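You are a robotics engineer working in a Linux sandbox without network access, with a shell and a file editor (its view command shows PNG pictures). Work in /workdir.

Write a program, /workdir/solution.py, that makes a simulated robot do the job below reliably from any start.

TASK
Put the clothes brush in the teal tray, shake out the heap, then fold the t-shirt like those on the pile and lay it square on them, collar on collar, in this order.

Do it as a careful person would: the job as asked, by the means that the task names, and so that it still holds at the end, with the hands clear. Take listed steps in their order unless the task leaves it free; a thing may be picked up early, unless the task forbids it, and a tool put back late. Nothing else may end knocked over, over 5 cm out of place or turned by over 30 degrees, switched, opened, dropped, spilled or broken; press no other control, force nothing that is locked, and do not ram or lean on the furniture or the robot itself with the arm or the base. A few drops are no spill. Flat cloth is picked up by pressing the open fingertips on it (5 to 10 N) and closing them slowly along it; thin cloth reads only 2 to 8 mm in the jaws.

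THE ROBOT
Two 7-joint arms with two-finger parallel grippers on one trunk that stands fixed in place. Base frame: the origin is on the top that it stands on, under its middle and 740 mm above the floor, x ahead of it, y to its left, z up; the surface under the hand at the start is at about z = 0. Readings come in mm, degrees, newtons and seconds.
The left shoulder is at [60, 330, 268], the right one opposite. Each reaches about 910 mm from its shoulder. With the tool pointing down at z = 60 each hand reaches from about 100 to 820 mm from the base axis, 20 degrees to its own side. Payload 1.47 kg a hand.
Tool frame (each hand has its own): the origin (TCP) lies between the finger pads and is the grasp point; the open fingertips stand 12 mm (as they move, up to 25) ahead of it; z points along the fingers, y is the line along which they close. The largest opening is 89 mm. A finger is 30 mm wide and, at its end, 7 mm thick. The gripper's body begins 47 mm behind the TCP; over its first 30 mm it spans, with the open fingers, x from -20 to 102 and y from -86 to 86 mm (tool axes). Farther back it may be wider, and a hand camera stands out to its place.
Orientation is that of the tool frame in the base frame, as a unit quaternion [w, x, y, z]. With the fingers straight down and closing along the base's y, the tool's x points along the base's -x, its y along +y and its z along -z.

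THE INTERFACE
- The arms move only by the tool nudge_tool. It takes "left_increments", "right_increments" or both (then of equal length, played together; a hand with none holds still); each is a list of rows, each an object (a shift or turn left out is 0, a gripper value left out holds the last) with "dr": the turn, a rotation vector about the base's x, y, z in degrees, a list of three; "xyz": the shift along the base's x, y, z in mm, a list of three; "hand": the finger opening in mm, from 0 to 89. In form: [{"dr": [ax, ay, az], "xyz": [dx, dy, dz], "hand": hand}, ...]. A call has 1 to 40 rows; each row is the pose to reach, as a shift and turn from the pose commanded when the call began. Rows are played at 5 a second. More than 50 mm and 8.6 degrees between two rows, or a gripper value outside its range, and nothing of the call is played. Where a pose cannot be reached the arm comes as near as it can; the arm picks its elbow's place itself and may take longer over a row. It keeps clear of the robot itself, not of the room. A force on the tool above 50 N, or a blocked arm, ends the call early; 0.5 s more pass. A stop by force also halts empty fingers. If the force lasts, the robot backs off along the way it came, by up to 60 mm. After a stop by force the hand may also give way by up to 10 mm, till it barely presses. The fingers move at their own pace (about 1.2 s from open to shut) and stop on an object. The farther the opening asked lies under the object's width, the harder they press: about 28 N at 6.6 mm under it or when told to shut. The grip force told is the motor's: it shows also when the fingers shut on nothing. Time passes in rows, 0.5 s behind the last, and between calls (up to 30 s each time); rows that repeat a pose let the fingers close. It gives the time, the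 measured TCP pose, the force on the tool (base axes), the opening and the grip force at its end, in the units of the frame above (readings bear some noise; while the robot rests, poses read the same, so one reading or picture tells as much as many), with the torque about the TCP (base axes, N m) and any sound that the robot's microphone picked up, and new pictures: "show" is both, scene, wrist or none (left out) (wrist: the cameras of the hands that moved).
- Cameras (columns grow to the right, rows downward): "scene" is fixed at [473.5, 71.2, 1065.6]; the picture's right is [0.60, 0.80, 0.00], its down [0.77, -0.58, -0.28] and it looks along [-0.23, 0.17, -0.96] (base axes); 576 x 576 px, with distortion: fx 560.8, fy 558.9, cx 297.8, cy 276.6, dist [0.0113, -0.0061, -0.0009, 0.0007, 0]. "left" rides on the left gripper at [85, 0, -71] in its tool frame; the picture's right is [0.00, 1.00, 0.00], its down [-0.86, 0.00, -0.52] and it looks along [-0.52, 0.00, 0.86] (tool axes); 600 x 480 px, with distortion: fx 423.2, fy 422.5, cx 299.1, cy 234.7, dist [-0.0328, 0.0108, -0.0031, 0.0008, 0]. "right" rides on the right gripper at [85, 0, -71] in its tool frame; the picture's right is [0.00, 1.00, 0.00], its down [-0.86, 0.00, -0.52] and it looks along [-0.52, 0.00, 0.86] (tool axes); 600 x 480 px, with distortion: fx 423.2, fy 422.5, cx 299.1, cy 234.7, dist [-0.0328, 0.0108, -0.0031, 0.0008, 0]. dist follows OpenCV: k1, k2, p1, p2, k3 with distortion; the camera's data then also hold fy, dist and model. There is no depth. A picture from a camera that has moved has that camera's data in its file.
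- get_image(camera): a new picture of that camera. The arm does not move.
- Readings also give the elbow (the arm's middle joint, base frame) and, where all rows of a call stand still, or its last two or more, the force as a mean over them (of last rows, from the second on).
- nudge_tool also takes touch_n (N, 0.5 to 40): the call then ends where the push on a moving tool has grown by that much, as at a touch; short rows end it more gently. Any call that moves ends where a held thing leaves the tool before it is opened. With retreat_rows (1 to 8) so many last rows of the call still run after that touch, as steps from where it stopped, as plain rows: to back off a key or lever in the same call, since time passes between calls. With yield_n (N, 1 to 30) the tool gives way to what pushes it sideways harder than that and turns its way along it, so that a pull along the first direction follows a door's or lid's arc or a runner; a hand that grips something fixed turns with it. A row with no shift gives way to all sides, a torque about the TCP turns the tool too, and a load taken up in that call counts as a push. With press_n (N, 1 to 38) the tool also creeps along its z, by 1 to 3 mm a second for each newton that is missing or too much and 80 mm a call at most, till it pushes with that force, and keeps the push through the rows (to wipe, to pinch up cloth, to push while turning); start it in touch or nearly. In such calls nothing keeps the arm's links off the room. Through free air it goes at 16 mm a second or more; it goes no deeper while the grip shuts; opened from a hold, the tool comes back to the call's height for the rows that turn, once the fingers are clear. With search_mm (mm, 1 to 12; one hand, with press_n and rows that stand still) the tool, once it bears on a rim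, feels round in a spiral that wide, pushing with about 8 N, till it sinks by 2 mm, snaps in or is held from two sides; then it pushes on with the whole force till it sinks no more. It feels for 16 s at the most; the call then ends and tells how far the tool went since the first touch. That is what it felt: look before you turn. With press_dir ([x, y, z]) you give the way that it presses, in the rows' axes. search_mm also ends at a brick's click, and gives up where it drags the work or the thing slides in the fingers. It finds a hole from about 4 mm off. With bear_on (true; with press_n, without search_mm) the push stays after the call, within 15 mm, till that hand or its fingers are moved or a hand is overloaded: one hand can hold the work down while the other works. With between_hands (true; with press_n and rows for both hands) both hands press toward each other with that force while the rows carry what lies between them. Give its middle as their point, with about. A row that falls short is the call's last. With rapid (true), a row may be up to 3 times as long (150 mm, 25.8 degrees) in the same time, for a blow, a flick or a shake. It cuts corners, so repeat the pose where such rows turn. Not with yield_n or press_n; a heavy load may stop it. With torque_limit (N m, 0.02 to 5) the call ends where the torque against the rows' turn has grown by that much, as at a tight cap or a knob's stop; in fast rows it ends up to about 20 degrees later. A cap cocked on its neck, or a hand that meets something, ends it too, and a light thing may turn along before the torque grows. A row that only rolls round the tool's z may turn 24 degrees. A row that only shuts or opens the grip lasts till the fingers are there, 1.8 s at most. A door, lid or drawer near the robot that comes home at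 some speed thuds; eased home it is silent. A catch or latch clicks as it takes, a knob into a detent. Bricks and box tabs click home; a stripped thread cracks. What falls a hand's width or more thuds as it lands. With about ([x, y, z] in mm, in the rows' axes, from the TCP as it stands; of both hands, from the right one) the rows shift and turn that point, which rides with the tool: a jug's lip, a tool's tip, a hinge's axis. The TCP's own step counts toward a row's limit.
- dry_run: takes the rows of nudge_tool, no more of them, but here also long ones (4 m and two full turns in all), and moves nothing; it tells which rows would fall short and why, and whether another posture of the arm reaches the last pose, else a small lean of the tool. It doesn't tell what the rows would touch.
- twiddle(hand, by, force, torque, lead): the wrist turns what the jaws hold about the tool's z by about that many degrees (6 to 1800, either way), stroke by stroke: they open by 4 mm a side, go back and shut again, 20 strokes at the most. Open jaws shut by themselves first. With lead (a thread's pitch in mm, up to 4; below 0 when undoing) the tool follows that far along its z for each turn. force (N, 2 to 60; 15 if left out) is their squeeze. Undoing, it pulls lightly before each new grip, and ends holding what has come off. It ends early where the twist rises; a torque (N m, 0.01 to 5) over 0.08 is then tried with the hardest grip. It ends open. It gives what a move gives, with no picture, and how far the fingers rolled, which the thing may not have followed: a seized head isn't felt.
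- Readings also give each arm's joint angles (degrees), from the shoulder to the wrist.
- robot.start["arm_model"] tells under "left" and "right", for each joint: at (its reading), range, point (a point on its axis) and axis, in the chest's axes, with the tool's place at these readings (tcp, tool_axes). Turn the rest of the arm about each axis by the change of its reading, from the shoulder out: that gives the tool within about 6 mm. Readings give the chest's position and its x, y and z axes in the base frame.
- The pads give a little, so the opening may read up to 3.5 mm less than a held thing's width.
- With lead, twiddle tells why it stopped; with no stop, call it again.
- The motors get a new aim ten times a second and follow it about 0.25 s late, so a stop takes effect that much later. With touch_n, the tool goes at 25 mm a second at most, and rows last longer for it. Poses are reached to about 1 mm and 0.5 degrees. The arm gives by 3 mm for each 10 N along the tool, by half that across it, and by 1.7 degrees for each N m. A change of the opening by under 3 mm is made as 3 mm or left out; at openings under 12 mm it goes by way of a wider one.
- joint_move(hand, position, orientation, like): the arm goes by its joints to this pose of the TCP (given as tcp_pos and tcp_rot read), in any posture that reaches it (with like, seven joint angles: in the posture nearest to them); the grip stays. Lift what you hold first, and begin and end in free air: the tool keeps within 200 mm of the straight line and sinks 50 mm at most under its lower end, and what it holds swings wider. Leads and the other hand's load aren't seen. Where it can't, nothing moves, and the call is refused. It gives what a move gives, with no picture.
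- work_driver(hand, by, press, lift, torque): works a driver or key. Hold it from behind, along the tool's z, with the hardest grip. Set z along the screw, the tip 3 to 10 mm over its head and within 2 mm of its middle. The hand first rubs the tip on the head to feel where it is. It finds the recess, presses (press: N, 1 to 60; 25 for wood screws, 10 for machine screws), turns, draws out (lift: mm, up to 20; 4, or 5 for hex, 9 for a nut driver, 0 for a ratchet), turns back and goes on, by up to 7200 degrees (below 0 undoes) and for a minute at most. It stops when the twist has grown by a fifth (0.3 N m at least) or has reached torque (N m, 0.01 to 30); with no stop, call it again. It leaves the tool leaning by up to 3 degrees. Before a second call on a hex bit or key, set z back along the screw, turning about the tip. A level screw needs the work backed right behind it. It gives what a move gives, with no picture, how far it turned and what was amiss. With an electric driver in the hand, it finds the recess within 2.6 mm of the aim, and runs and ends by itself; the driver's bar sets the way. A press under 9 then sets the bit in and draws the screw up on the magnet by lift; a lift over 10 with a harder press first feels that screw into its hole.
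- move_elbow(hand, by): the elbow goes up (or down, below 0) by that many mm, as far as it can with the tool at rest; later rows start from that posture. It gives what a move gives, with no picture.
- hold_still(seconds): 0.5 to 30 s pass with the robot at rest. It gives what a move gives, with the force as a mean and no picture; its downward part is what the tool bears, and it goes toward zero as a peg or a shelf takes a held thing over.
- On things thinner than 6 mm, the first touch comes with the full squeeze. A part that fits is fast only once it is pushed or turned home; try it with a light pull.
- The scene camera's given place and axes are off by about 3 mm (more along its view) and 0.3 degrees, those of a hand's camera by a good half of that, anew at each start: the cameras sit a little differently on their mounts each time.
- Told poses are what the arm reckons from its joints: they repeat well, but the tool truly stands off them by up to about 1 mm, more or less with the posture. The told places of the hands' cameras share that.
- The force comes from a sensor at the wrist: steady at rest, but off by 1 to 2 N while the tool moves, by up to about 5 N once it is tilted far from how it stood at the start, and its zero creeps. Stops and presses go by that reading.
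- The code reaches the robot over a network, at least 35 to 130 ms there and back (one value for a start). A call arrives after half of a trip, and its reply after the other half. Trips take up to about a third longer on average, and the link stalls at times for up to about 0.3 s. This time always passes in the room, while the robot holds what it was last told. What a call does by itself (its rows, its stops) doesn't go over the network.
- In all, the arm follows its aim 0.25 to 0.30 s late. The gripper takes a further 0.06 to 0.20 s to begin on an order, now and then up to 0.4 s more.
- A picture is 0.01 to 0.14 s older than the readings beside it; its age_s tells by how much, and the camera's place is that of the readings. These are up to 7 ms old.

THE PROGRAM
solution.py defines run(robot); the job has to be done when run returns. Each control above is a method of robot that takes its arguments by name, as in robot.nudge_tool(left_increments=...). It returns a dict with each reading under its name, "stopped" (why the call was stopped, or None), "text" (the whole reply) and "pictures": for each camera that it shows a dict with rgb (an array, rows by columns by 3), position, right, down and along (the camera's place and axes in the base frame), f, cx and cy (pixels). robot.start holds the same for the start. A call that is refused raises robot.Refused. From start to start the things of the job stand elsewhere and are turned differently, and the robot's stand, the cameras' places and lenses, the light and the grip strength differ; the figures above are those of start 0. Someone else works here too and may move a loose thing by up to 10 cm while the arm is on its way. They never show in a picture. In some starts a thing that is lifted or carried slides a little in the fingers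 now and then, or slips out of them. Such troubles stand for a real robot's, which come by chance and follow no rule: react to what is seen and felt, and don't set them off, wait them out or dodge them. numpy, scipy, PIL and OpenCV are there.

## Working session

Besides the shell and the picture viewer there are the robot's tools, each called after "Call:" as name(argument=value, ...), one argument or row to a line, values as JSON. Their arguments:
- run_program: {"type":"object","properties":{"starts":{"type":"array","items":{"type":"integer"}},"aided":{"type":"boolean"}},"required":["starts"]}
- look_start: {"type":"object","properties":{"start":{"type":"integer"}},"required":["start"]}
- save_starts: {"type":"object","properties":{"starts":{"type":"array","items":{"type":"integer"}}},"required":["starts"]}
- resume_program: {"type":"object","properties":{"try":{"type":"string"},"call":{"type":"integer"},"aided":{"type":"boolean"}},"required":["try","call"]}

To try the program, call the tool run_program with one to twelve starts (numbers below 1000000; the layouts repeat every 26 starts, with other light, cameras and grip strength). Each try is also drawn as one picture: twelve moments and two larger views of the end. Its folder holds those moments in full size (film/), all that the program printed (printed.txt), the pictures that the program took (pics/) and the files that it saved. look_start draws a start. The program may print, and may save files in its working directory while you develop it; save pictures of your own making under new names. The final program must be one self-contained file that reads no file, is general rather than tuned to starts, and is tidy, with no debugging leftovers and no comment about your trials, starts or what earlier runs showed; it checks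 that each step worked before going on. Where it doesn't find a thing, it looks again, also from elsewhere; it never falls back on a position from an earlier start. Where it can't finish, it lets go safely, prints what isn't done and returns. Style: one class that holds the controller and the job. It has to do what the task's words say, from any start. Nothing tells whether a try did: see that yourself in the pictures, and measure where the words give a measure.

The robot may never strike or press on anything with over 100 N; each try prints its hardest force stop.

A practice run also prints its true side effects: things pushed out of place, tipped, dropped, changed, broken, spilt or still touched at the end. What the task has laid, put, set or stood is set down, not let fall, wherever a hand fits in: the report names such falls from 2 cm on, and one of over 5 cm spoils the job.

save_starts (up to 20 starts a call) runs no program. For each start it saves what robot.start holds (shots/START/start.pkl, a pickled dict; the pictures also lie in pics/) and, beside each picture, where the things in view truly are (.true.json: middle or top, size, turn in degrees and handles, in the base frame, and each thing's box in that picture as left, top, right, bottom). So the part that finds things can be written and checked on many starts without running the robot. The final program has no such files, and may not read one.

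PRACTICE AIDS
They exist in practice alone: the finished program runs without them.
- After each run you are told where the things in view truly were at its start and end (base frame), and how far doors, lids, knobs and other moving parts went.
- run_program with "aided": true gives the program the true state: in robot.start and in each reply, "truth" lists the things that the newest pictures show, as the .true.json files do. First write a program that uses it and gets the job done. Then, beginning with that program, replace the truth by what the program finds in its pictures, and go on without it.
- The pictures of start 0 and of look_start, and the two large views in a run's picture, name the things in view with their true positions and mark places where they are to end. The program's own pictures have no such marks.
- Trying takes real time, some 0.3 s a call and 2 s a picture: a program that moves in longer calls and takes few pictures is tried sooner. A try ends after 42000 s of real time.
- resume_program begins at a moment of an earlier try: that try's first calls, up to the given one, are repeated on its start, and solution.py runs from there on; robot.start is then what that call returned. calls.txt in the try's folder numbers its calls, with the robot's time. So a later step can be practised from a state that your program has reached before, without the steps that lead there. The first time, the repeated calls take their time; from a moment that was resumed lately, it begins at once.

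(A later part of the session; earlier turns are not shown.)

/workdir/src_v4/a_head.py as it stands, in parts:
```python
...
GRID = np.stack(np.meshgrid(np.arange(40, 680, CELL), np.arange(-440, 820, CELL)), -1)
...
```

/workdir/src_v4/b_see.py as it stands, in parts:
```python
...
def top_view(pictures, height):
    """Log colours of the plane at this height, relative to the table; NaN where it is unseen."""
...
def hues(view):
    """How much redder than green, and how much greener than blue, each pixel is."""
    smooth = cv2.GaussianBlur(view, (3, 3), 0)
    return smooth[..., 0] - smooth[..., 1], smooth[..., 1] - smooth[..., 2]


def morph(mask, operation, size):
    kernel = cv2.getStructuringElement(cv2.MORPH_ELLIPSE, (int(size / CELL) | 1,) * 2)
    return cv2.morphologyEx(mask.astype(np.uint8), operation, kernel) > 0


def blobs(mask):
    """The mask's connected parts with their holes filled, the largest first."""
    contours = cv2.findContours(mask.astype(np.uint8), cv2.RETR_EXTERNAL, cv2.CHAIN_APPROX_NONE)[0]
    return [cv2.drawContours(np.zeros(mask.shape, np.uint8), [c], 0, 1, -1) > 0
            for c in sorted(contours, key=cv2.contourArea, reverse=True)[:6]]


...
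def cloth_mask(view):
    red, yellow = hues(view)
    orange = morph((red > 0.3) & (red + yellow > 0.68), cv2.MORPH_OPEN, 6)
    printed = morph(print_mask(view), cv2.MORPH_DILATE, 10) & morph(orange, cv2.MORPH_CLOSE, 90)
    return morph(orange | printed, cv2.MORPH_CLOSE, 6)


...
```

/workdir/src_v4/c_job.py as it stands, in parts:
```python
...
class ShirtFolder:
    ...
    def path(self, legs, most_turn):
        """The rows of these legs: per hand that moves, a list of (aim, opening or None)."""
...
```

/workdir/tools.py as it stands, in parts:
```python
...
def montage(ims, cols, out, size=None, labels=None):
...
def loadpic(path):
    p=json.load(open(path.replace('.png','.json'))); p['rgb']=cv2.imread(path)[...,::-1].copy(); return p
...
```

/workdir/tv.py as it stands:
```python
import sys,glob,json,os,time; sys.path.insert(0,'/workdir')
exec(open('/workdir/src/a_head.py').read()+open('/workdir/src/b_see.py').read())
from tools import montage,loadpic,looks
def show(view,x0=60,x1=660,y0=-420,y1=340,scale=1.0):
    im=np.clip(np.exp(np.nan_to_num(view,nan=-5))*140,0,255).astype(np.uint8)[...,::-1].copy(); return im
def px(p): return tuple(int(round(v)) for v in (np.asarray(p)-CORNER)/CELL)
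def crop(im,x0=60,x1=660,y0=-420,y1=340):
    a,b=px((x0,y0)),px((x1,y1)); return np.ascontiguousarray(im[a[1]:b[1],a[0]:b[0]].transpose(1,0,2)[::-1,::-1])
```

Call:
run_program(
  starts=[40,41,42,44,45,46,47,50,56,58,60,63],
  aided=true,
)

```text
start 40: the program ran to its end; ended at 223 s after 89 calls; force stops 0; side effects: none; picture: runs/013_start40/film.png
truly, at the start (base frame, mm): clothes brush middle [463.0, 263.0, 15.0], turned 73.0 degrees; teal tray top [401.0, 636.0, 4.0], turned 93.0 degrees; orange t-shirt middle [441.0, 43.0, 38.0], its own corners (two of the hem, then the upper outer ends) [[417.0, 99.0, 4.0], [460.0, 57.0, 2.0], [427.0, -77.0, 1.0], [371.0, 48.0, 1.0]], the middle of its top edge [438.0, 18.0, 68.0], 16% lying open; folded orange t-shirt middle [428.0, 454.0, 40.0], turned 90.0 degrees; folded orange t-shirt middle [431.0, 451.0, 19.0], turned 87.0 degrees; shirt board middle [430.0, 453.0, 5.0], turned 88.0 degrees; teal tray middle [401.0, 636.0, 10.0], turned 93.0 degrees; yellow duster middle [118.0, 658.0, 22.0], its own corners [[-4.0, 639.0, 21.0], [58.0, 664.0, 0.0], [226.0, 642.0, 2.0], [251.0, 664.0, 25.0]], 20% lying open
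truly, at the end (base frame, mm): clothes brush middle [400.0, 635.0, 19.0], turned 93.0 degrees; teal tray top [401.0, 636.0, 4.0], turned 93.0 degrees; orange t-shirt middle [436.0, 467.0, 66.0], its own corners (two of the hem, then the upper outer ends) [[315.0, 385.0, 58.0], [318.0, 556.0, 60.0], [379.0, 542.0, 70.0], [407.0, 452.0, 60.0]], the middle of its top edge [319.0, 466.0, 58.0], 27% lying open; folded orange t-shirt middle [428.0, 454.0, 40.0], turned 90.0 degrees

start 41: the program ran to its end; ended at 248 s after 100 calls; force stops 0; side effects: none; picture: runs/013_start41/film.png
truly, at the start (base frame, mm): clothes brush middle [541.0, 263.0, 15.0], turned 91.0 degrees; teal tray top [433.0, 628.0, 4.0], turned 78.0 degrees; orange t-shirt middle [438.0, 11.0, 37.0], its own corners (two of the hem, then the upper outer ends) [[521.0, 2.0, 2.0], [430.0, -15.0, 2.0], [420.0, 113.0, 1.0], [495.0, -63.0, 1.0]], the middle of its top edge [342.0, 75.0, 2.0], 17% lying open; folded orange t-shirt middle [364.0, 436.0, 40.0], turned 90.0 degrees; folded orange t-shirt middle [367.0, 434.0, 19.0], turned 87.0 degrees; shirt board middle [367.0, 435.0, 5.0], turned 88.0 degrees; teal tray middle [433.0, 628.0, 10.0], turned 78.0 degrees; yellow duster middle [118.0, 658.0, 22.0], its own corners [[-4.0, 639.0, 21.0], [58.0, 664.0, 0.0], [226.0, 642.0, 2.0], [251.0, 664.0, 25.0]], 20% lying open
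truly, at the end (base frame, mm): clothes brush middle [433.0, 628.0, 19.0], turned 78.0 degrees; teal tray top [433.0, 628.0, 4.0], turned 78.0 degrees; orange t-shirt middle [385.0, 440.0, 65.0], its own corners (two of the hem, then the upper outer ends) [[308.0, 407.0, 69.0], [275.0, 503.0, 59.0], [329.0, 446.0, 77.0], [359.0, 435.0, 73.0]], the middle of its top edge [270.0, 448.0, 52.0], 27% lying open; folded orange t-shirt middle [364.0, 436.0, 40.0], turned 90.0 degrees

start 42: the program ran to its end; ended at 269 s after 108 calls; force stops 0; side effects: none; picture: runs/013_start42/film.png
truly, at the start (base frame, mm): clothes brush middle [463.0, 247.0, 15.0], turned 83.0 degrees; teal tray top [432.0, 650.0, 4.0], turned 83.0 degrees; orange t-shirt middle [441.0, 43.0, 38.0], its own corners (two of the hem, then the upper outer ends) [[417.0, 99.0, 4.0], [460.0, 57.0, 2.0], [427.0, -77.0, 1.0], [371.0, 48.0, 1.0]], the middle of its top edge [438.0, 18.0, 68.0], 16% lying open; folded orange t-shirt middle [428.0, 441.0, 40.0], turned 98.0 degrees; folded orange t-shirt middle [428.0, 432.0, 19.0], turned 96.0 degrees; shirt board middle [431.0, 441.0, 5.0], turned 97.0 degrees; teal tray middle [432.0, 650.0, 10.0], turned 83.0 degrees; yellow duster middle [118.0, 658.0, 22.0], its own corners [[-4.0, 639.0, 21.0], [58.0, 664.0, 0.0], [226.0, 642.0, 2.0], [251.0, 664.0, 25.0]], 20% lying open
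truly, at the end (base frame, mm): clothes brush middle [432.0, 648.0, 19.0], turned 83.0 degrees; teal tray top [432.0, 650.0, 4.0], turned 83.0 degrees; orange t-shirt middle [447.0, 446.0, 65.0], its own corners (two of the hem, then the upper outer ends) [[377.0, 362.0, 74.0], [330.0, 491.0, 60.0], [389.0, 458.0, 70.0], [419.0, 416.0, 79.0]], the middle of its top edge [336.0, 432.0, 52.0], 27% lying open; folded orange t-shirt middle [429.0, 441.0, 40.0], turned 98.0 degrees

start 44: the program ran to its end; ended at 213 s after 90 calls; force stops 0; side effects: none; picture: runs/013_start44/film.png
truly, at the start (base frame, mm): clothes brush middle [513.0, 250.0, 15.0], turned 88.0 degrees; teal tray top [407.0, 638.0, 4.0], turned 94.0 degrees; orange t-shirt middle [432.0, 29.0, 37.0], its own corners (two of the hem, then the upper outer ends) [[349.0, 38.0, 2.0], [440.0, 55.0, 2.0], [450.0, -73.0, 1.0], [375.0, 103.0, 1.0]], the middle of its top edge [528.0, -35.0, 2.0], 17% lying open; folded orange t-shirt middle [388.0, 442.0, 40.0], turned 87.0 degrees; folded orange t-shirt middle [391.0, 442.0, 19.0], turned 84.0 degrees; shirt board middle [391.0, 441.0, 5.0], turned 86.0 degrees; teal tray middle [407.0, 638.0, 10.0], turned 94.0 degrees; yellow duster middle [118.0, 658.0, 22.0], its own corners [[-4.0, 639.0, 21.0], [58.0, 664.0, 0.0], [226.0, 642.0, 2.0], [251.0, 664.0, 25.0]], 20% lying open
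truly, at the end (base frame, mm): clothes brush middle [408.0, 636.0, 19.0], turned 94.0 degrees; orange t-shirt middle [402.0, 442.0, 64.0], its own corners (two of the hem, then the upper outer ends) [[297.0, 401.0, 61.0], [280.0, 532.0, 53.0], [366.0, 455.0, 79.0], [374.0, 437.0, 63.0]], the middle of its top edge [287.0, 453.0, 52.0], 28% lying open; folded orange t-shirt middle [389.0, 442.0, 40.0], turned 87.0 degrees

start 45: the program ran to its end; ended at 217 s after 89 calls; force stops 0; side effects: none; picture: runs/013_start45/film.png
truly, at the start (base frame, mm): clothes brush middle [479.0, 265.0, 15.0], turned 116.0 degrees; teal tray top [429.0, 645.0, 4.0], turned 89.0 degrees; orange t-shirt middle [432.0, 29.0, 37.0], its own corners (two of the hem, then the upper outer ends) [[349.0, 38.0, 2.0], [440.0, 55.0, 2.0], [450.0, -73.0, 1.0], [375.0, 103.0, 1.0]], the middle of its top edge [528.0, -35.0, 2.0], 17% lying open; folded orange t-shirt middle [345.0, 454.0, 40.0], turned 91.0 degrees; shirt board middle [348.0, 453.0, 5.0], turned 90.0 degrees; teal tray middle [429.0, 645.0, 10.0], turned 89.0 degrees; yellow duster middle [118.0, 658.0, 22.0], its own corners [[-4.0, 639.0, 21.0], [58.0, 664.0, 0.0], [226.0, 642.0, 2.0], [251.0, 664.0, 25.0]], 20% lying open
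truly, at the end (base frame, mm): clothes brush middle [429.0, 646.0, 19.0], turned 89.0 degrees; orange t-shirt middle [370.0, 455.0, 65.0], its own corners (two of the hem, then the upper outer ends) [[259.0, 399.0, 62.0], [265.0, 511.0, 66.0], [310.0, 491.0, 70.0], [316.0, 447.0, 80.0]], the middle of its top edge [259.0, 454.0, 57.0], 27% lying open; folded orange t-shirt middle [346.0, 454.0, 40.0], turned 91.0 degrees

start 46: the program ran to its end; ended at 473 s after 180 calls; force stops 0; side effects: none; picture: runs/013_start46/film.png
truly, at the start (base frame, mm): clothes brush middle [439.0, 250.0, 15.0], turned 82.0 degrees; teal tray top [480.0, 647.0, 4.0], turned 79.0 degrees; orange t-shirt middle [429.0, -3.0, 38.0], its own corners (two of the hem, then the upper outer ends) [[453.0, -59.0, 4.0], [410.0, -17.0, 2.0], [443.0, 117.0, 1.0], [499.0, -8.0, 1.0]], the middle of its top edge [432.0, 22.0, 68.0], 16% lying open; folded orange t-shirt middle [352.0, 444.0, 40.0], turned 96.0 degrees; folded orange t-shirt middle [351.0, 437.0, 19.0], turned 93.0 degrees; shirt board middle [354.0, 444.0, 5.0], turned 95.0 degrees; teal tray middle [480.0, 647.0, 10.0], turned 79.0 degrees
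truly, at the end (base frame, mm): clothes brush middle [480.0, 648.0, 19.0], turned 79.0 degrees; teal tray top [480.0, 647.0, 4.0], turned 79.0 degrees; orange t-shirt middle [369.0, 448.0, 66.0], its own corners (two of the hem, then the upper outer ends) [[279.0, 374.0, 68.0], [279.0, 511.0, 73.0], [321.0, 432.0, 67.0], [333.0, 446.0, 59.0]], the middle of its top edge [251.0, 424.0, 53.0], 28% lying open; folded orange t-shirt middle [352.0, 444.0, 40.0], turned 96.0 degrees

start 47: the simulator could not run this start; take another

start 50: the simulator could not run this start; take another

start 56: the simulator could not run this start; take another

start 58: the program ran to its end; ended at 303 s after 125 calls; force stops 0; side effects: none; picture: runs/013_start58/film.png
truly, at the start (base frame, mm): clothes brush middle [532.0, 262.0, 15.0], turned 82.0 degrees; teal tray top [363.0, 636.0, 4.0], turned 91.0 degrees; orange t-shirt middle [432.0, 29.0, 37.0], its own corners (two of the hem, then the upper outer ends) [[349.0, 38.0, 2.0], [440.0, 55.0, 2.0], [450.0, -73.0, 1.0], [375.0, 103.0, 1.0]], the middle of its top edge [528.0, -35.0, 2.0], 17% lying open; folded orange t-shirt middle [378.0, 445.0, 40.0], turned 98.0 degrees; folded orange t-shirt middle [378.0, 436.0, 19.0], turned 95.0 degrees; shirt board middle [381.0, 444.0, 5.0], turned 97.0 degrees; teal tray middle [363.0, 636.0, 10.0], turned 91.0 degrees
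truly, at the end (base frame, mm): clothes brush middle [362.0, 639.0, 19.0], turned 91.0 degrees; teal tray top [363.0, 636.0, 4.0], turned 91.0 degrees; orange t-shirt middle [401.0, 449.0, 63.0], its own corners (two of the hem, then the upper outer ends) [[321.0, 382.0, 62.0], [271.0, 502.0, 58.0], [332.0, 487.0, 58.0], [346.0, 409.0, 70.0]], the middle of its top edge [289.0, 422.0, 56.0], 27% lying open; folded orange t-shirt middle [378.0, 445.0, 40.0], turned 98.0 degrees

start 60: the program ran to its end; ended at 215 s after 87 calls; force stops 0; side effects: none; picture: runs/013_start60/film.png
truly, at the start (base frame, mm): clothes brush middle [470.0, 274.0, 15.0], turned 89.0 degrees; teal tray top [456.0, 645.0, 4.0], turned 82.0 degrees; orange t-shirt middle [432.0, 29.0, 37.0], its own corners (two of the hem, then the upper outer ends) [[349.0, 38.0, 2.0], [440.0, 55.0, 2.0], [450.0, -73.0, 1.0], [375.0, 103.0, 1.0]], the middle of its top edge [528.0, -35.0, 2.0], 17% lying open; folded orange t-shirt middle [396.0, 442.0, 40.0], turned 97.0 degrees; folded orange t-shirt middle [395.0, 434.0, 19.0], turned 94.0 degrees; shirt board middle [398.0, 442.0, 5.0], turned 96.0 degrees; teal tray middle [456.0, 645.0, 10.0], turned 82.0 degrees; yellow duster middle [118.0, 658.0, 22.0], its own corners [[-4.0, 639.0, 21.0], [58.0, 664.0, 0.0], [226.0, 642.0, 2.0], [251.0, 664.0, 25.0]], 20% lying open
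truly, at the end (base frame, mm): clothes brush middle [455.0, 645.0, 19.0], turned 82.0 degrees; teal tray top [456.0, 645.0, 4.0], turned 82.0 degrees; orange t-shirt middle [419.0, 443.0, 66.0], its own corners (two of the hem, then the upper outer ends) [[334.0, 383.0, 80.0], [329.0, 491.0, 73.0], [409.0, 405.0, 81.0], [363.0, 439.0, 72.0]], the middle of its top edge [305.0, 442.0, 52.0], 26% lying open; folded orange t-shirt middle [396.0, 443.0, 40.0], turned 97.0 degrees

start 63: the program ran to its end; ended at 242 s after 96 calls; force stops 0; side effects: none; picture: runs/013_start63/film.png
truly, at the start (base frame, mm): clothes brush middle [462.0, 255.0, 15.0], turned 120.0 degrees; teal tray top [435.0, 645.0, 4.0], turned 90.0 degrees; orange t-shirt middle [441.0, 43.0, 38.0], its own corners (two of the hem, then the upper outer ends) [[417.0, 99.0, 4.0], [460.0, 57.0, 2.0], [427.0, -77.0, 1.0], [371.0, 48.0, 1.0]], the middle of its top edge [438.0, 18.0, 68.0], 16% lying open; folded orange t-shirt middle [411.0, 459.0, 40.0], turned 93.0 degrees; folded orange t-shirt middle [413.0, 455.0, 19.0], turned 90.0 degrees; shirt board middle [414.0, 458.0, 5.0], turned 91.0 degrees; teal tray middle [435.0, 645.0, 10.0], turned 90.0 degrees
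truly, at the end (base frame, mm): orange t-shirt middle [424.0, 466.0, 65.0], its own corners (two of the hem, then the upper outer ends) [[327.0, 417.0, 75.0], [300.0, 538.0, 61.0], [363.0, 484.0, 73.0], [385.0, 455.0, 82.0]], the middle of its top edge [306.0, 466.0, 60.0], 27% lying open; folded orange t-shirt middle [411.0, 459.0, 40.0], turned 93.0 degrees
```

```bash
cd /workdir; ls runs | grep 013; for s in 47 50 56; do ls runs/013_start$s 2>/dev/null | wc -l; tail -2 runs/013_start$s/log.txt 2>/dev/null| cut -c1-200; done; grep -E 'trouble|checked|final|swung| sides| plan' runs/013_*/log.txt | sed 's/runs.013_start//; s/.log.txt//; s/|.*//' | cut -c1-150; python3 t11.py 4 1.3 last runs/013_*
```

```text
013_start40
013_start41
013_start42
013_start44
013_start45
013_start46
013_start47
013_start50
013_start56
013_start58
013_start60
013_start63
9
#33 72/2094 stretch 346 1.1 | l [401,153,490] o4.8 Fz-0.4 r [401,-192,491] o6.0 Fz-0.3
#34 73/2139 stretch 364 2.4 | l [400,161,490] o4.8 Fz-0.5 r [401,-202,490] o6.0 Fz-0.7
9
#60 115/1867 pressed | l [370,419,490] o88.8 Fz0.2 r [260,6,5] o45.1 Fz10.9
#61 117/1982 pinched | l [370,419,490] o88.8 Fz0.2 r [242,-4,8] o5.5 Fz10.9
9
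#22 53/1205 pinched | l [341,-113,4] o4.9 Fz6.3 r [390,-319,190] o7.6 Fz-0.6
#24 62/1817 tail v03 | l [391,280,190] o4.2 Fz-0.3 r [371,-251,394] o88.9 Fz-0.3
40:#65 170/4945 sides 6.8 
40:#70 184/5460 sides 15.7 
40:#70 184/5460 plan [259,263] [73,-81] 499.8 
40:#82 211/6389 final v10 ([427,454] [1,0]) 0 [-7,-8] 
40:#89 223/6682 final v11 ([427,454] [1,0]) 0 [2,-3] 
40:#89 223/6682 checked 7.0 10.0 [-2,3] 0.0 
41:#75 195/6382 sides 3.4 
41:#81 210/6757 sides 5.3 
41:#81 210/6757 plan [255,256] [83,-84] 501.5 
41:#93 236/7485 final v12 ([371,439] [1,0]) 0 [-15,2] 
41:#100 248/7719 final v13 ([371,439] [1,0]) 0 [-0.12,1.42] 
41:#100 248/7719 checked 11.0 4.0 [0.12,-1.42] 0.0 
42:#41 102/3362 swung right 69.9 [38,14,1,60,-1,80,40] 
42:#68 173/5195 swung right -52.9 [24,-9,0,78,-0,111,-66] 
42:#83 217/6223 swung left 138.9 [9,-19,2,88,1,112,102] 
42:#83 217/6223 sides 4.8 
42:#88 230/6632 sides 6.4 
42:#88 230/6632 plan [260,258] [82,-86] 498.1 
42:#100 256/7254 final v13 ([430,441] [0.99,0.13]) 0 [-19,-0] 
42:#108 269/7569 final v14 ([430,441] [0.99,0.13]) 0 [1,3] 
42:#108 269/7569 checked 12.5 4.3 [-1,-3] 0.0 
44:#66 161/4881 sides 5.8 
44:#71 174/5381 sides 8.9 
44:#71 174/5381 plan [258,257] [84,-89] 499.8 
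44:#83 200/6306 final v10 ([392,440] [1,-0.08]) 0 [-9,8] 
44:#90 213/6633 final v11 ([392,440] [1,-0.08]) 0 [-0.41,1.86] 
44:#90 213/6633 checked 7.7 4.1 [0.41,-1.86] 0.0 
45:#65 162/4965 sides 9.4 
45:#70 176/5496 sides 9.4 
45:#70 176/5496 plan [249,251] [75,-83] 499.5 
45:#82 204/6369 final v10 ([348,453] [1,0]) 0 [-27,-2] 
45:#89 217/6685 final v11 ([348,453] [1,0]) 0 [-0.27,0.94] 
45:#89 217/6685 checked 15.0 6.0 [0.27,-0.94] 0.0 
46:#104 278/7830 sides 18.3 
46:#109 293/8066 sides 20.2 
46:#109 293/8066 trouble the t-shirt's sides are not folded straight 
46:#161 430/11691 sides 3.4 
46:#168 447/12044 sides 5.7 
46:#168 447/12044 plan [253,259] [79,-86] 495.2 
46:#180 473/12878 final v24 ([356,445] [1,0.08]) 0 [-1.7,-1.78] 
46:#180 473/12878 checked 8.3 8.3 [1.7,1.78] 0.0 
50:#17 33/108 trouble the t-shirt is nowhere to be seen 
50:#38 61/224 trouble the fingers caught no cloth 
50:#52 94/1175 trouble no end of the t-shirt lies on the table 
58:#77 192/6342 swung right 59.6 [38,14,1,62,-0,78,39] 
58:#96 242/7179 swung right 139.7 [5,-21,0,89,0,112,95] 
58:#101 253/7467 sides 11.0 
58:#107 267/7741 sides 7.5 
58:#107 267/7741 plan [249,249] [77,-78] 495.0 
58:#119 292/8629 final v15 ([380,446] [0.99,0.11]) 0 [-31,-5] 
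58:#125 303/9159 final v16 ([380,446] [0.99,0.11]) 0 [-1.72,-0.55] 
58:#125 303/9160 checked 21.1 6.9 [1.72,0.55] 0.0 
60:#62 161/4690 sides 11.9 
60:#68 177/5135 sides 17.4 
60:#68 177/5135 plan [251,258] [71,-88] 498.3 
60:#80 202/6133 final v10 ([399,441] [1,0.09]) 0 [-10,-3] 
60:#87 215/6406 final v11 ([399,441] [1,0.09]) 0 [0.51,-0.41] 
60:#87 215/6406 checked 15.8 4.7 [-0.51,0.41] 0.0 
63:#50 130/4188 swung right 59.4 [37,16,2,61,-1,76,38] 
63:#72 191/5585 sides 7.8 
63:#77 205/6009 sides 9.8 
63:#77 205/6009 plan [253,263] [76,-87] 505.0 
63:#89 230/6788 final v12 ([411,461] [1,0]) 0 [-16,4] 
63:#96 242/6998 final v13 ([411,461] [1,0]) 0 [0.41,0.96] 
63:#96 242/6998 checked 17.0 14.0 [-0.41,-0.96] 0.0 
40 1 pileoff [-1.  0.] 0.0 ext [-120. -102.] [116. 110.] print [ 2. -3.] | mid [ 8. 13.] top 92.0 box [[114, 110], [-103, 111], [-114, -82], [101, -99]] hem [[-113, -69], [-110, 102]] neck [-109.   12.]
41 1 pileoff [7. 3.] 0.0 ext [-106. -104.] [136. 112.] print [-0.  1.] | mid [21.  4.] top 91.0 box [[-93, 112], [-93, -80], [120, -105], [124, 106]] hem [[-56, -29], [-89, 67]] neck [-94.  12.]
42 1 pileoff [ 1. -0.] -0.7 ext [-108. -112.] [129. 111.] print [1. 3.] | mid [19.  2.] top 93.0 box [[127, 99], [-84, 112], [-91, -98], [122, -105]] hem [[-62, -71], [-91, 63]] neck [-93.   4.]
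44 1 pileoff [ 3. -2.] -1.5 ext [-109. -112.] [125. 111.] print [-0.  2.] | mid [13.  1.] top 88.0 box [[-100, 115], [-94, -95], [120, -108], [119, 101]] hem [[-90, -46], [-114, 84]] neck [-102.    6.]
45 1 pileoff [ 2. -1.] -1.0 ext [-111. -113.] [133. 105.] print [-0.  1.] | mid [24.  1.] top 92.0 box [[129, 106], [-88, 93], [-79, -101], [135, -97]] hem [[-88, -53], [-80, 58]] neck [-87.   2.]
46 0 pileoff [4. 1.] -1.2 ext [-112. -104.] [127. 112.] print [-2. -2.] | mid [17.  2.] top 89.0 box [[119, 104], [-101, 95], [-83, -107], [117, -105]] hem [[-80, -62], [-66, 74]] neck [-103.   -9.]
58 1 pileoff [2. 0.] -1.8 ext [-109. -105.] [138. 107.] print [-2. -1.] | mid [23.  1.] top 91.0 box [[125, 101], [-88, 109], [-86, -91], [136, -101]] hem [[-65, -54], [-98, 71]] neck [-91. -10.]
60 1 pileoff [ 3. -2.] -1.8 ext [-106. -110.] [132. 105.] print [ 1. -0.] | mid [23. -3.] top 92.0 box [[131, 89], [-87, 102], [-88, -99], [119, -107]] hem [[-69, -52], [-61, 56]] neck [-90.  10.]
63 1 pileoff [0. 2.] -3.0 ext [-111. -107.] [130. 127.] print [0. 1.] | mid [13.  6.] top 91.0 box [[-91, 114], [-102, -85], [107, -107], [132, 94]] hem [[-86, -38], [-107, 85]] neck [-104.   12.]
```

View /workdir/tmp/m.png

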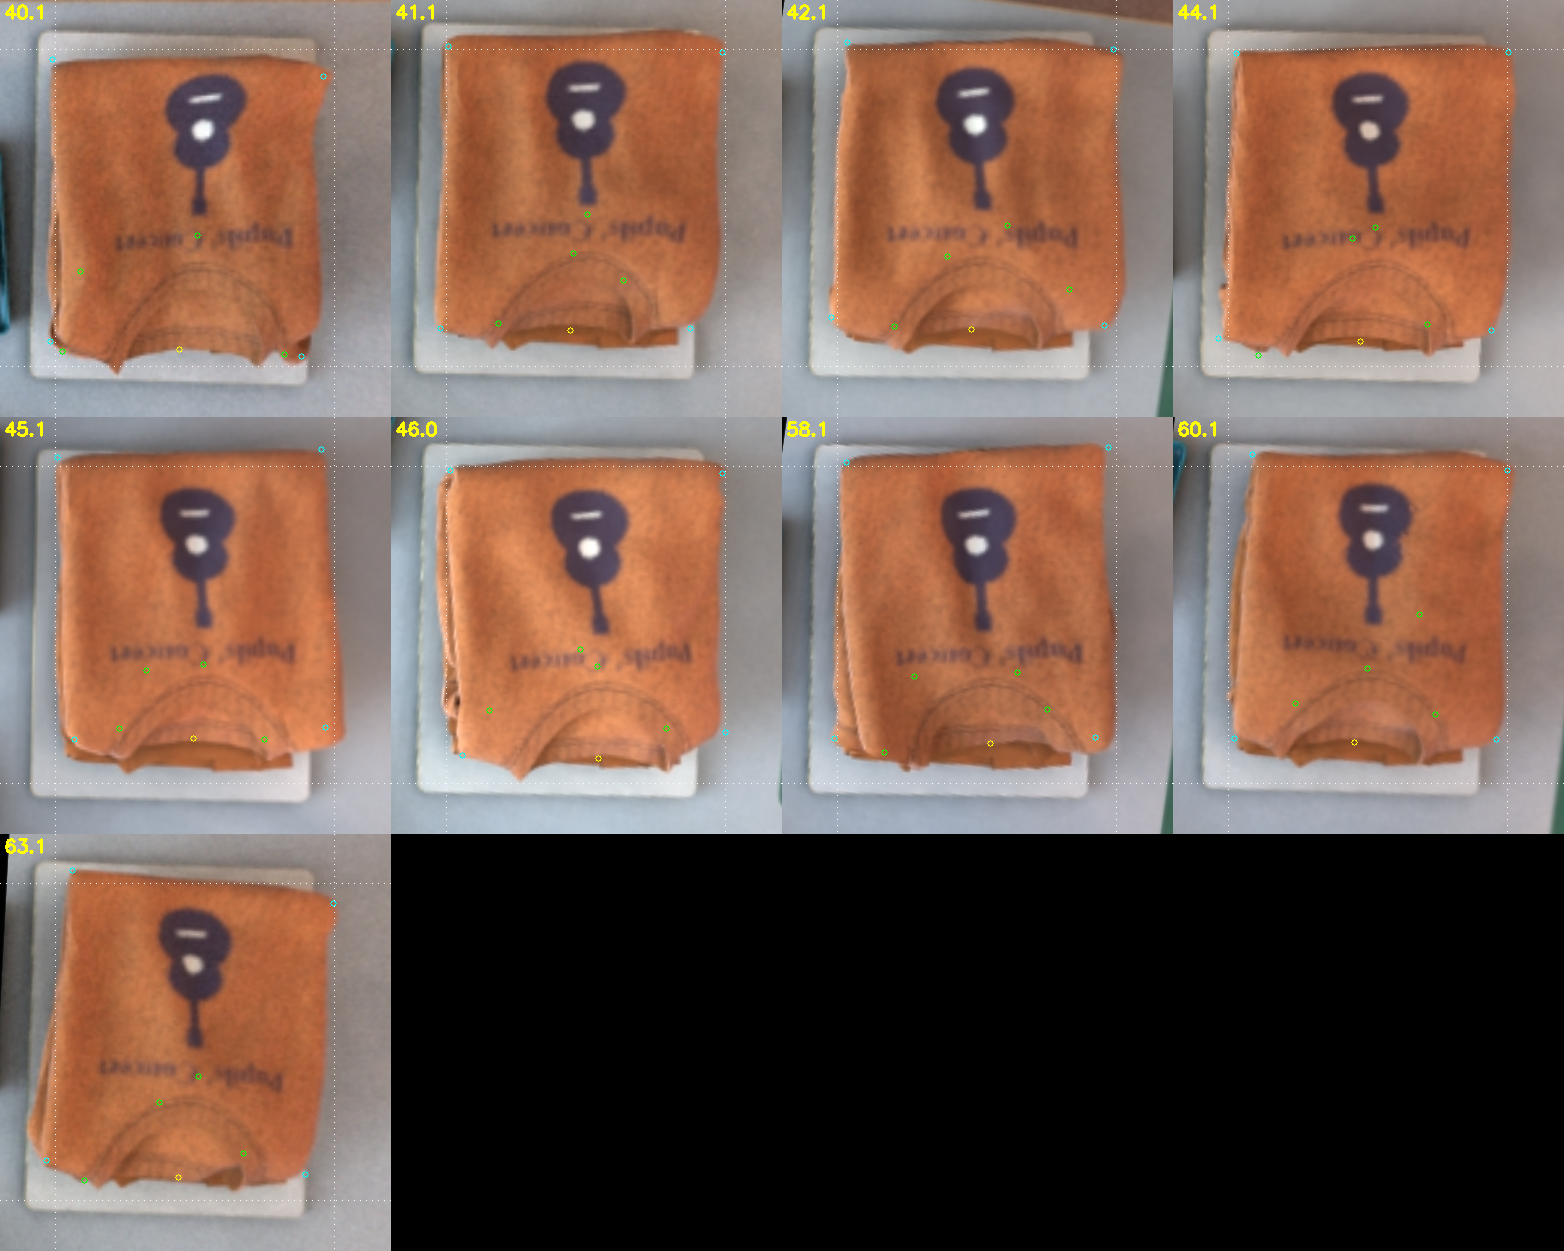

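```bash
cd /workdir && for s in 47 50 56; do ls -la --time-style=full-iso runs/013_start$s | awk '{print $7,$9}' | sort | tail -4; done; cut -c1-190 runs/013_start50/log.txt
```

```text
18:18:05.660929687 text.txt
18:18:05.664514091 log.txt
18:18:05.664514091 truth.txt
18:18:05.676514090 .link
18:16:16.493030029 log.txt
18:16:16.493030029 truth.txt
18:17:27.588515801 text.txt
18:17:27.596515800 .link
18:13:32.633185137 log.txt
18:13:32.633185137 truth.txt
18:13:32.633185137 v03.pkl
18:13:32.636638516 .link
#17 33/108 trouble the t-shirt is nowhere to be seen | l [300,260,490] o88.8 Fz0.0 r [300,-300,490] o88.8 Fz0.0
#30 51/169 pressed | l [344,422,47] o43.9 Fz2.6 r [370,-420,380] o88.8 Fz0.1
#31 53/182 pinched | l [346,443,46] o0.0 Fz4.1 r [370,-420,380] o88.8 Fz-0.1
#37 59/210 pressed | l [344,431,47] o43.9 Fz2.4 r [370,-420,380] o88.8 Fz0.0
#38 61/224 pinched | l [347,454,46] o0.0 Fz5.1 r [370,-420,380] o88.8 Fz-0.1
#38 61/224 trouble the fingers caught no cloth | l [347,454,46] o0.0 Fz5.1 r [370,-420,380] o88.8 Fz-0.1
#46 75/288 state v01 side 225.0 ([910,223] [-0.87,0.5]) | l [300,260,490] o88.8 Fz0.0 r [300,-300,490] o88.8 Fz0.0
#48 80/371 pressed | l [370,420,491] o88.8 Fz-0.1 r [371,23,7] o46.0 Fz13.7
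#49 82/524 pinched | l [370,420,491] o88.8 Fz-0.1 r [374,45,10] o10.3 Fz14.3
#52 94/1175 tail v02 | l [371,211,396] o88.8 Fz0.0 r [390,-321,58] o6.8 Fz0.2
#52 94/1175 trouble no end of the t-shirt lies on the table | l [371,211,396] o88.8 Fz0.0 r [390,-321,58] o6.8 Fz0.2
#58 108/1799 state v03 shoulders 191.0 ([-59,-43] [0.92,-0.38]) | l [370,260,491] o88.8 Fz0.0 r [370,-299,490] o88.8 Fz0.0
#60 115/1867 pressed | l [370,419,490] o88.8 Fz0.2 r [260,6,5] o45.1 Fz10.9
#61 117/1982 pinched | l [370,419,490] o88.8 Fz0.2 r [242,-4,8] o5.5 Fz10.9
```

```bash
cd /workdir && ls runs/013_start50 runs/013_start50/pics 2>/dev/null | head -40; grep -n '^# ' runs/013_start50/text.txt | head -20; cat tools.py | head -50
```

```text
runs/013_start50:
log.txt
pics
printed.txt
solution.py
text.txt
truth.txt
v01.pkl
v02.pkl
v03.pkl

runs/013_start50/pics:
000_left.json
000_left.png
000_right.json
000_right.png
000_scene.json
000_scene.png
001_right.json
001_right.png
002_left.json
002_left.png
004_left.json
004_left.png
005_left.json
005_left.png
006_left.json
006_left.png
013_left.json
013_left.png
018_left.json
018_left.png
019_left.json
019_left.png
019_right.json
019_right.png
021_left.json
021_left.png
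021_right.json
021_right.png
1:# 1 nudge_tool 
24:# 2 nudge_tool 
47:# 3 nudge_tool 
70:# 4 nudge_tool 
93:# 5 nudge_tool 
116:# 6 nudge_tool 
137:# 7 nudge_tool 
158:# 8 nudge_tool 
181:# 9 nudge_tool 
202:# 10 nudge_tool 
225:# 11 nudge_tool 
246:# 12 nudge_tool 
267:# 13 nudge_tool 
288:# 14 nudge_tool 
311:# 15 nudge_tool 
335:# 16 nudge_tool 
359:# 17 nudge_tool 
383:# 18 nudge_tool 
407:# 19 nudge_tool 
431:# 20 nudge_tool 
import cv2, numpy as np, glob, json, pickle
def montage(ims, cols, out, size=None, labels=None):
    r=[]
    for i,im in enumerate(ims):
        if isinstance(im,str): im=cv2.imread(im)
        if size: im=cv2.resize(im,size,interpolation=cv2.INTER_AREA)
        im=im.copy()
        if im.ndim==2: im=cv2.cvtColor(im,cv2.COLOR_GRAY2BGR)
        if labels: cv2.putText(im,str(labels[i]),(4,18),0,0.6,(0,255,255),2)
        r.append(im)
    h=max(i.shape[0] for i in r); w=max(i.shape[1] for i in r)
    rows=(len(r)+cols-1)//cols
    M=np.zeros((rows*h,cols*w,3),np.uint8)
    for i,im in enumerate(r):
        M[i//cols*h:i//cols*h+im.shape[0], i%cols*w:i%cols*w+im.shape[1]]=im
    cv2.imwrite(out,M)
def project(pic,P):
    P=np.asarray(P,float); d=P-np.asarray(pic['position'],float)
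    z=d@np.asarray(pic['along']); x=d@np.asarray(pic['right'])/z; y=d@np.asarray(pic['down'])/z
    k1,k2,p1,p2,k3=pic['dist']; r2=x*x+y*y; g=1+k1*r2+k2*r2*r2+k3*r2**3
    xd=x*g+2*p1*x*y+p2*(r2+2*x*x); yd=y*g+p1*(r2+2*y*y)+2*p2*x*y
    u=pic['f']*xd+pic['cx']; v=pic['fy']*yd+pic['cy']
    bad=(z<=1)|(r2>2.0)
    return np.stack([np.where(bad,-1e4,u),np.where(bad,-1e4,v)],-1)
def ortho(pic,z=0,x0=700,x1=-200,y0=900,y1=-500,s=2.0,grid=True):
    xs=np.arange(x0,x1,-s); ys=np.arange(y0,y1,-s)
    X,Y=np.meshgrid(xs,ys,indexing='ij')
    uv=project(pic,np.stack([X,Y,np.full_like(X,z)],-1)).astype(np.float32)
    im=cv2.remap(np.ascontiguousarray(pic['rgb'][...,::-1]),uv[...,0],uv[...,1],cv2.INTER_LINEAR)
    if grid:
        for x in range(int(np.ceil(x1/100))*100,int(x0)+1,100):
            r=int((x0-x)/s); im[min(r,len(im)-1),::4]=255; cv2.putText(im,str(x),(0,r),0,0.4,(0,255,255),1)
        for y in range(int(np.ceil(y1/100))*100,int(y0)+1,100):
            c=int((y0-y)/s); im[::4,min(c,im.shape[1]-1)]=255; cv2.putText(im,str(y),(c,10),0,0.4,(0,255,255),1)
    return im
def loadpic(path):
    p=json.load(open(path.replace('.png','.json'))); p['rgb']=cv2.imread(path)[...,::-1].copy(); return p
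import os
def fused(run,idx,s=2.0,x0=680,x1=40,y0=380,y1=-440,z=5):
    """ortho of wrist pictures with this index: left half from left cam, right half from right"""
    ims={c:ortho(loadpic(f'{run}/pics/{idx:03d}_{c}.png'),z,x0,x1,y0,y1,s,False) for c in ('left','right') if os.path.exists(f'{run}/pics/{idx:03d}_{c}.png')}
    a=ims['left']; k=int((y0+20)/s); a[:,k:]=ims['right'][:,k:]; return a
def looks(run):
    out=[]
    for f in sorted(glob.glob(run+'/pics/*_left.json')):
        p=json.load(open(f))['position']
        if abs(p[2]-585)<25 and abs(p[1]-345)<20 and abs(p[0]-370)<22: out.append(int(os.path.basename(f)[:3]))
    return out
```

Call:
save_starts(
  starts=[50],
)

```text
shots/50: start.pkl, pics/000_scene.true.json, pics/000_right.true.json, pics/000_left.true.json
```

```bash
cd /workdir && ls runs/013_start50/pics/*.png | xargs -n1 basename | tr '\n' ' '; cat > tmp/a.py <<'E'
import sys; sys.path.insert(0,'/workdir')
from tv import *
d='runs/013_start50/pics/'
L,R=loadpic(d+'019_left.png'),loadpic(d+'019_right.png')
view=top_view([L,R],5); m=cloth_mask(view)
red,yel=hues(view)
im=show(view); im2=im.copy(); im2[m]=(0,255,0)
montage([d+'000_scene.png',d+'019_left.png',d+'019_right.png',crop(im),crop(im2)],3,'tmp/m.png',size=(500,400))
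for p in (L,R):
    v=top_view([p],5); r,y=hues(v); k=(np.linalg.norm(GRID-(430,0),axis=-1)<50); t=(np.linalg.norm(GRID-(400,-280 if p is R else 300),axis=-1)<30)
    print(np.nanmedian(r[k]),np.nanmedian(y[k]),np.nanmedian(v[k],0),'table',np.nanmedian(r[t]),np.nanmedian(y[t]),np.nanmedian(v[t],0))
print([ (b.sum()*4, GRID[b].mean(0)) for b in blobs(m)])
E
python3 tmp/a.py
```

```text
000_left.png 000_right.png 000_scene.png 001_right.png 002_left.png 004_left.png 005_left.png 006_left.png 013_left.png 018_left.png 019_left.png 019_right.png 021_left.png 021_right.png 022_left.png 022_right.png 024_left.png 024_right.png 026_left.png 026_right.png 027_left.png 027_right.png 028_left.png 028_right.png 031_right.png 050_left.png 050_right.png 052_left.png 052_right.png 053_left.png 053_right.png 054_left.png 054_right.png 055_left.png 055_right.png 057_left.png 057_right.png 058_left.png 058_right.png 065_left.png 065_right.png 067_left.png 067_right.png 070_left.png 074_right.png 075_left.png 075_right.png 0.33272126 0.329375 [-0.09914827 -0.4056201  -0.726346  ] table -0.015470982 -0.012734503 [-0.2803042  -0.26260877 -0.24934435]
0.65276974 0.5892364 [ 0.12079859 -0.51428986 -1.1119008 ] table 0.058283806 0.026165128 [0.09770346 0.03946972 0.01421404]
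[(np.int64(58476), array([387.45276695, 481.35166564])), (np.int64(9416), array([441.23279524, -33.9473237 ])), (np.int64(5828), array([422.91832533,  69.8997941 ])), (np.int64(1384), array([438.55491329, 652.44508671])), (np.int64(1352), array([348.18343195,  30.86982249])), (np.int64(196), array([491.75510204,  10.20408163]))]
```

View /workdir/tmp/m.png

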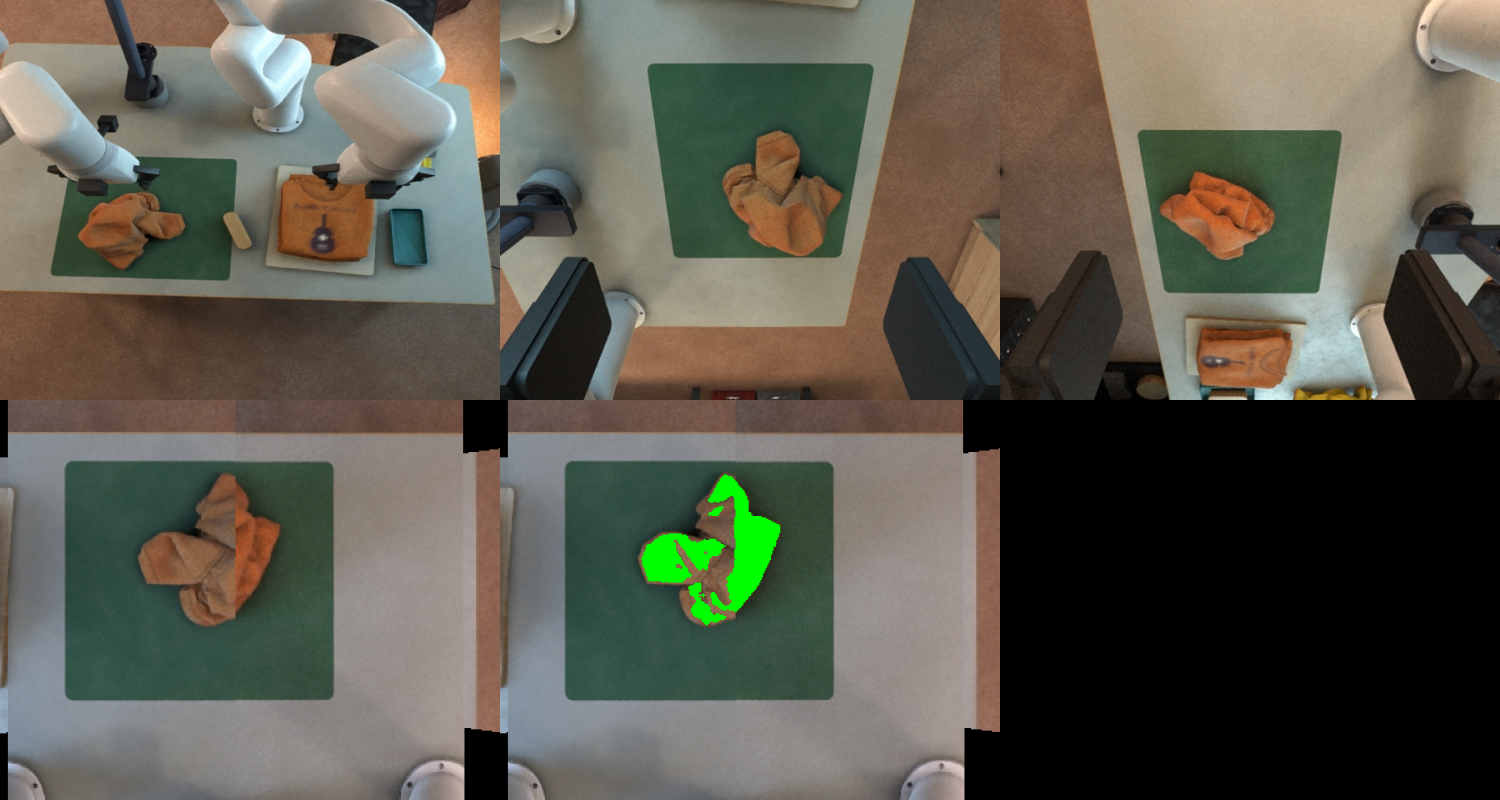

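```bash
cd /workdir && cat > t15.py <<'E'
"""colour margins over many starts"""
from tv import *
from multiprocessing import Pool
def one(d):
    out={}
    fs=sorted(glob.glob(d+'/pics/*_left.png')+glob.glob(d+'/pics/*_right.png'))
    for f in fs:
        p=loadpic(f)
        if p['position'][2]<420: continue
        c=f.split('_')[-1][0]
        if len(out.get(c,[]))>=9: continue
        v=top_view([p],5); r,y=hues(v); on=(GRID[...,0]<595)&(GRID[...,0]>130)&(GRID[...,1]>-380)&(np.linalg.norm(GRID-p['position'][:2],axis=-1)<620)
        g=morph((r>0.15)&(r+y>0.3)&on,cv2.MORPH_OPEN,44); core=morph(g,cv2.MORPH_ERODE,14)&(y>0.1)
        if core.sum()<1500: continue
        tab=on&~morph((r>0.15)&(r+y>0.3)&morph(g,cv2.MORPH_DILATE,100),cv2.MORPH_DILATE,16)&(GRID[...,1]<200)&(v[...,1]>-0.8)&np.isfinite(r)
        fl=(GRID[...,0]>625)&np.isfinite(r)
        out.setdefault(c,[]).append([*np.percentile(r[core],(3,50)),*np.percentile((r+y)[core],(3,50)),np.percentile(r[tab],99.5) if tab.sum()>500 else np.nan,np.percentile((r+y)[tab],99.5) if tab.sum()>500 else np.nan,*(np.median(r[fl]),np.median(y[fl]))] if fl.sum()>300 else [np.nan]*8)
    return d,{c:np.array(a) for c,a in out.items()}
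if __name__=='__main__':
    import warnings; warnings.simplefilter('ignore')
    with Pool(8) as P: R=P.map(one,sys.argv[1:])
    rows=[(np.nanmin(a[:,2]),d,c,a) for d,o in R for c,a in o.items() if np.isfinite(a[:,2]).any()]
    rows.sort(key=lambda r:r[0]); print(len(rows))
    for k,d,c,a in rows[:14]+rows[-3:]: print(d[5:],c,'cloth r3,r50,s3,s50 min',np.nanmin(a[:,:4],0).round(2),'max s50',np.nanmax(a[:,3]).round(2),'table max',np.nanmax(a[:,4:6],0).round(2),'floor',np.nanmedian(a[:,6:],0).round(2))
    A=np.vstack([r[3] for r in rows]); print('table top',np.sort(A[:,4][np.isfinite(A[:,4])])[-12:].round(2),np.sort(A[:,5][np.isfinite(A[:,5])])[-12:].round(2)); print('floor',np.nanpercentile(A[:,6:],(0,5,50,95,100),axis=0).round(2).T)
E
nproc; free -g | head -2; time python3 t15.py runs/005_* runs/008_* runs/009_* runs/012_* runs/013_* 2>&1 | grep -v -i warn | tail -24
```

```text
2
               total        used        free      shared  buff/cache   available
Mem:               3           0           3           0           0           3
120
005_start3 l cloth r3,r50,s3,s50 min [0.19 0.31 0.34 0.57] max s50 1.06 table max [0.48 0.91] floor [0.29 0.14]
005_start6 l cloth r3,r50,s3,s50 min [0.23 0.27 0.35 0.47] max s50 1.02 table max [0.51 0.88] floor [0.27 0.13]
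005_start0 l cloth r3,r50,s3,s50 min [0.23 0.33 0.35 0.58] max s50 1.05 table max [0.22 0.52] floor [0.26 0.12]
005_start7 l cloth r3,r50,s3,s50 min [0.22 0.33 0.35 0.6 ] max s50 1.13 table max [0.08 0.1 ] floor [0.28 0.13]
005_start3 r cloth r3,r50,s3,s50 min [0.17 0.59 0.35 1.06] max s50 1.3 table max [0.11 0.17] floor [0.26 0.1 ]
005_start4 l cloth r3,r50,s3,s50 min [0.2  0.27 0.35 0.47] max s50 1.03 table max [0.36 0.55] floor [0.3  0.15]
005_start11 l cloth r3,r50,s3,s50 min [0.22 0.31 0.35 0.48] max s50 1.01 table max [0.31 0.52] floor [0.27 0.12]
005_start10 l cloth r3,r50,s3,s50 min [0.19 0.24 0.35 0.47] max s50 1.02 table max [0.19 0.27] floor [0.28 0.13]
005_start2 l cloth r3,r50,s3,s50 min [0.23 0.33 0.37 0.58] max s50 1.16 table max [0.1  0.13] floor [0.28 0.12]
005_start9 l cloth r3,r50,s3,s50 min [0.25 0.35 0.38 0.64] max s50 1.14 table max [0.27 0.39] floor [0.27 0.12]
005_start2 r cloth r3,r50,s3,s50 min [0.18 0.55 0.43 0.93] max s50 1.15 table max [0.08 0.11] floor [0.23 0.1 ]
005_start0 r cloth r3,r50,s3,s50 min [0.31 0.54 0.43 0.87] max s50 1.18 table max [0.17 0.48] floor [0.21 0.09]
005_start10 r cloth r3,r50,s3,s50 min [0.24 0.59 0.44 1.04] max s50 1.17 table max [0.26 0.42] floor [0.23 0.1 ]
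005_start13 r cloth r3,r50,s3,s50 min [0.2  0.61 0.45 1.11] max s50 1.11 table max [0.05 0.06] floor [0.21 0.09]
013_start63 r cloth r3,r50,s3,s50 min [0.49 0.58 0.85 1.08] max s50 1.18 table max [0.08 0.11] floor [0.25 0.11]
005_start13 l cloth r3,r50,s3,s50 min [0.49 0.56 0.88 1.14] max s50 1.14 table max [0.44 0.76] floor [0.25 0.1 ]
009_start14 r cloth r3,r50,s3,s50 min [0.54 0.62 0.94 1.14] max s50 1.15 table max [0.06 0.08] floor [0.24 0.09]
table top [0.28 0.3  0.31 0.33 0.36 0.41 0.41 0.44 0.44 0.48 0.51 0.59] [0.55 0.55 0.57 0.58 0.59 0.76 0.76 0.76 0.76 0.88 0.91 1.04]
floor [[0.11 0.2  0.26 0.32 0.77]
 [0.03 0.08 0.11 0.15 0.67]]
real	1m3.435s
user	1m52.093s
sys	0m11.502s
```

```bash
cd /workdir && dmesg 2>/dev/null | tail -3; cat /sys/fs/cgroup/memory.events 2>/dev/null; sed -i "s/if p\['position'\]\[2\]<420: continue/if abs(p['position'][2]-585)>12: continue/; s/Pool(8)/Pool(2)/" t15.py && time python3 t15.py runs/008_* runs/009_* runs/012_* runs/013_* 2>&1 | grep -v -i warn | tail -24
```

```text
95
013_start50 l cloth r3,r50,s3,s50 min [0.26 0.41 0.45 0.79] max s50 0.81 table max [0.07 0.14] floor [0.28 0.13]
013_start47 l cloth r3,r50,s3,s50 min [0.27 0.45 0.46 0.83] max s50 0.83 table max [0.05 0.1 ] floor [0.26 0.12]
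008_start4 l cloth r3,r50,s3,s50 min [0.27 0.46 0.46 0.82] max s50 1.1 table max [0.14 0.2 ] floor [0.32 0.14]
012_start22 l cloth r3,r50,s3,s50 min [0.26 0.44 0.46 0.82] max s50 1.07 table max [0.13 0.15] floor [0.28 0.15]
009_start17 l cloth r3,r50,s3,s50 min [0.27 0.45 0.47 0.82] max s50 1.02 table max [0.06 0.1 ] floor [0.26 0.13]
009_start12 l cloth r3,r50,s3,s50 min [0.28 0.48 0.48 0.86] max s50 1.13 table max [0.17 0.16] floor [0.32 0.15]
013_start41 l cloth r3,r50,s3,s50 min [0.29 0.49 0.48 0.86] max s50 1.1 table max [0.16 0.16] floor [0.3  0.14]
012_start37 l cloth r3,r50,s3,s50 min [0.28 0.53 0.49 0.92] max s50 1.11 table max [0.12 0.17] floor [0.3  0.14]
009_start15 l cloth r3,r50,s3,s50 min [0.29 0.47 0.49 0.85] max s50 1.02 table max [0.04 0.08] floor [0.26 0.12]
012_start28 l cloth r3,r50,s3,s50 min [0.28 0.5  0.5  0.88] max s50 1.07 table max [0.1  0.13] floor [0.29 0.13]
013_start40 l cloth r3,r50,s3,s50 min [0.29 0.53 0.5  0.91] max s50 1.08 table max [0.11 0.15] floor [0.3  0.13]
009_start10 l cloth r3,r50,s3,s50 min [0.28 0.46 0.5  0.85] max s50 1.1 table max [0.13 0.21] floor [0.3  0.14]
008_start10 l cloth r3,r50,s3,s50 min [0.29 0.46 0.51 0.85] max s50 0.87 table max [0.11 0.17] floor [0.3  0.14]
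013_start56 l cloth r3,r50,s3,s50 min [0.3  0.48 0.51 0.87] max s50 0.87 table max [0.07 0.1 ] floor [0.28 0.12]
008_start2 r cloth r3,r50,s3,s50 min [0.46 0.56 0.79 1.04] max s50 1.14 table max [0.08 0.1 ] floor [0.22 0.1 ]
013_start63 r cloth r3,r50,s3,s50 min [0.47 0.58 0.81 1.08] max s50 1.18 table max [0.08 0.11] floor [0.25 0.11]
009_start14 r cloth r3,r50,s3,s50 min [0.54 0.62 0.94 1.14] max s50 1.15 table max [0.06 0.08] floor [0.24 0.09]
table top [0.14 0.15 0.15 0.16 0.16 0.16 0.16 0.16 0.17 0.17 0.17 0.19] [0.2  0.2  0.21 0.21 0.21 0.22 0.22 0.22 0.22 0.23 0.26 0.26]
floor [[0.19 0.21 0.26 0.32 0.35]
 [0.07 0.08 0.11 0.15 0.19]]
real	0m46.685s
user	1m22.586s
sys	0m6.440s
```

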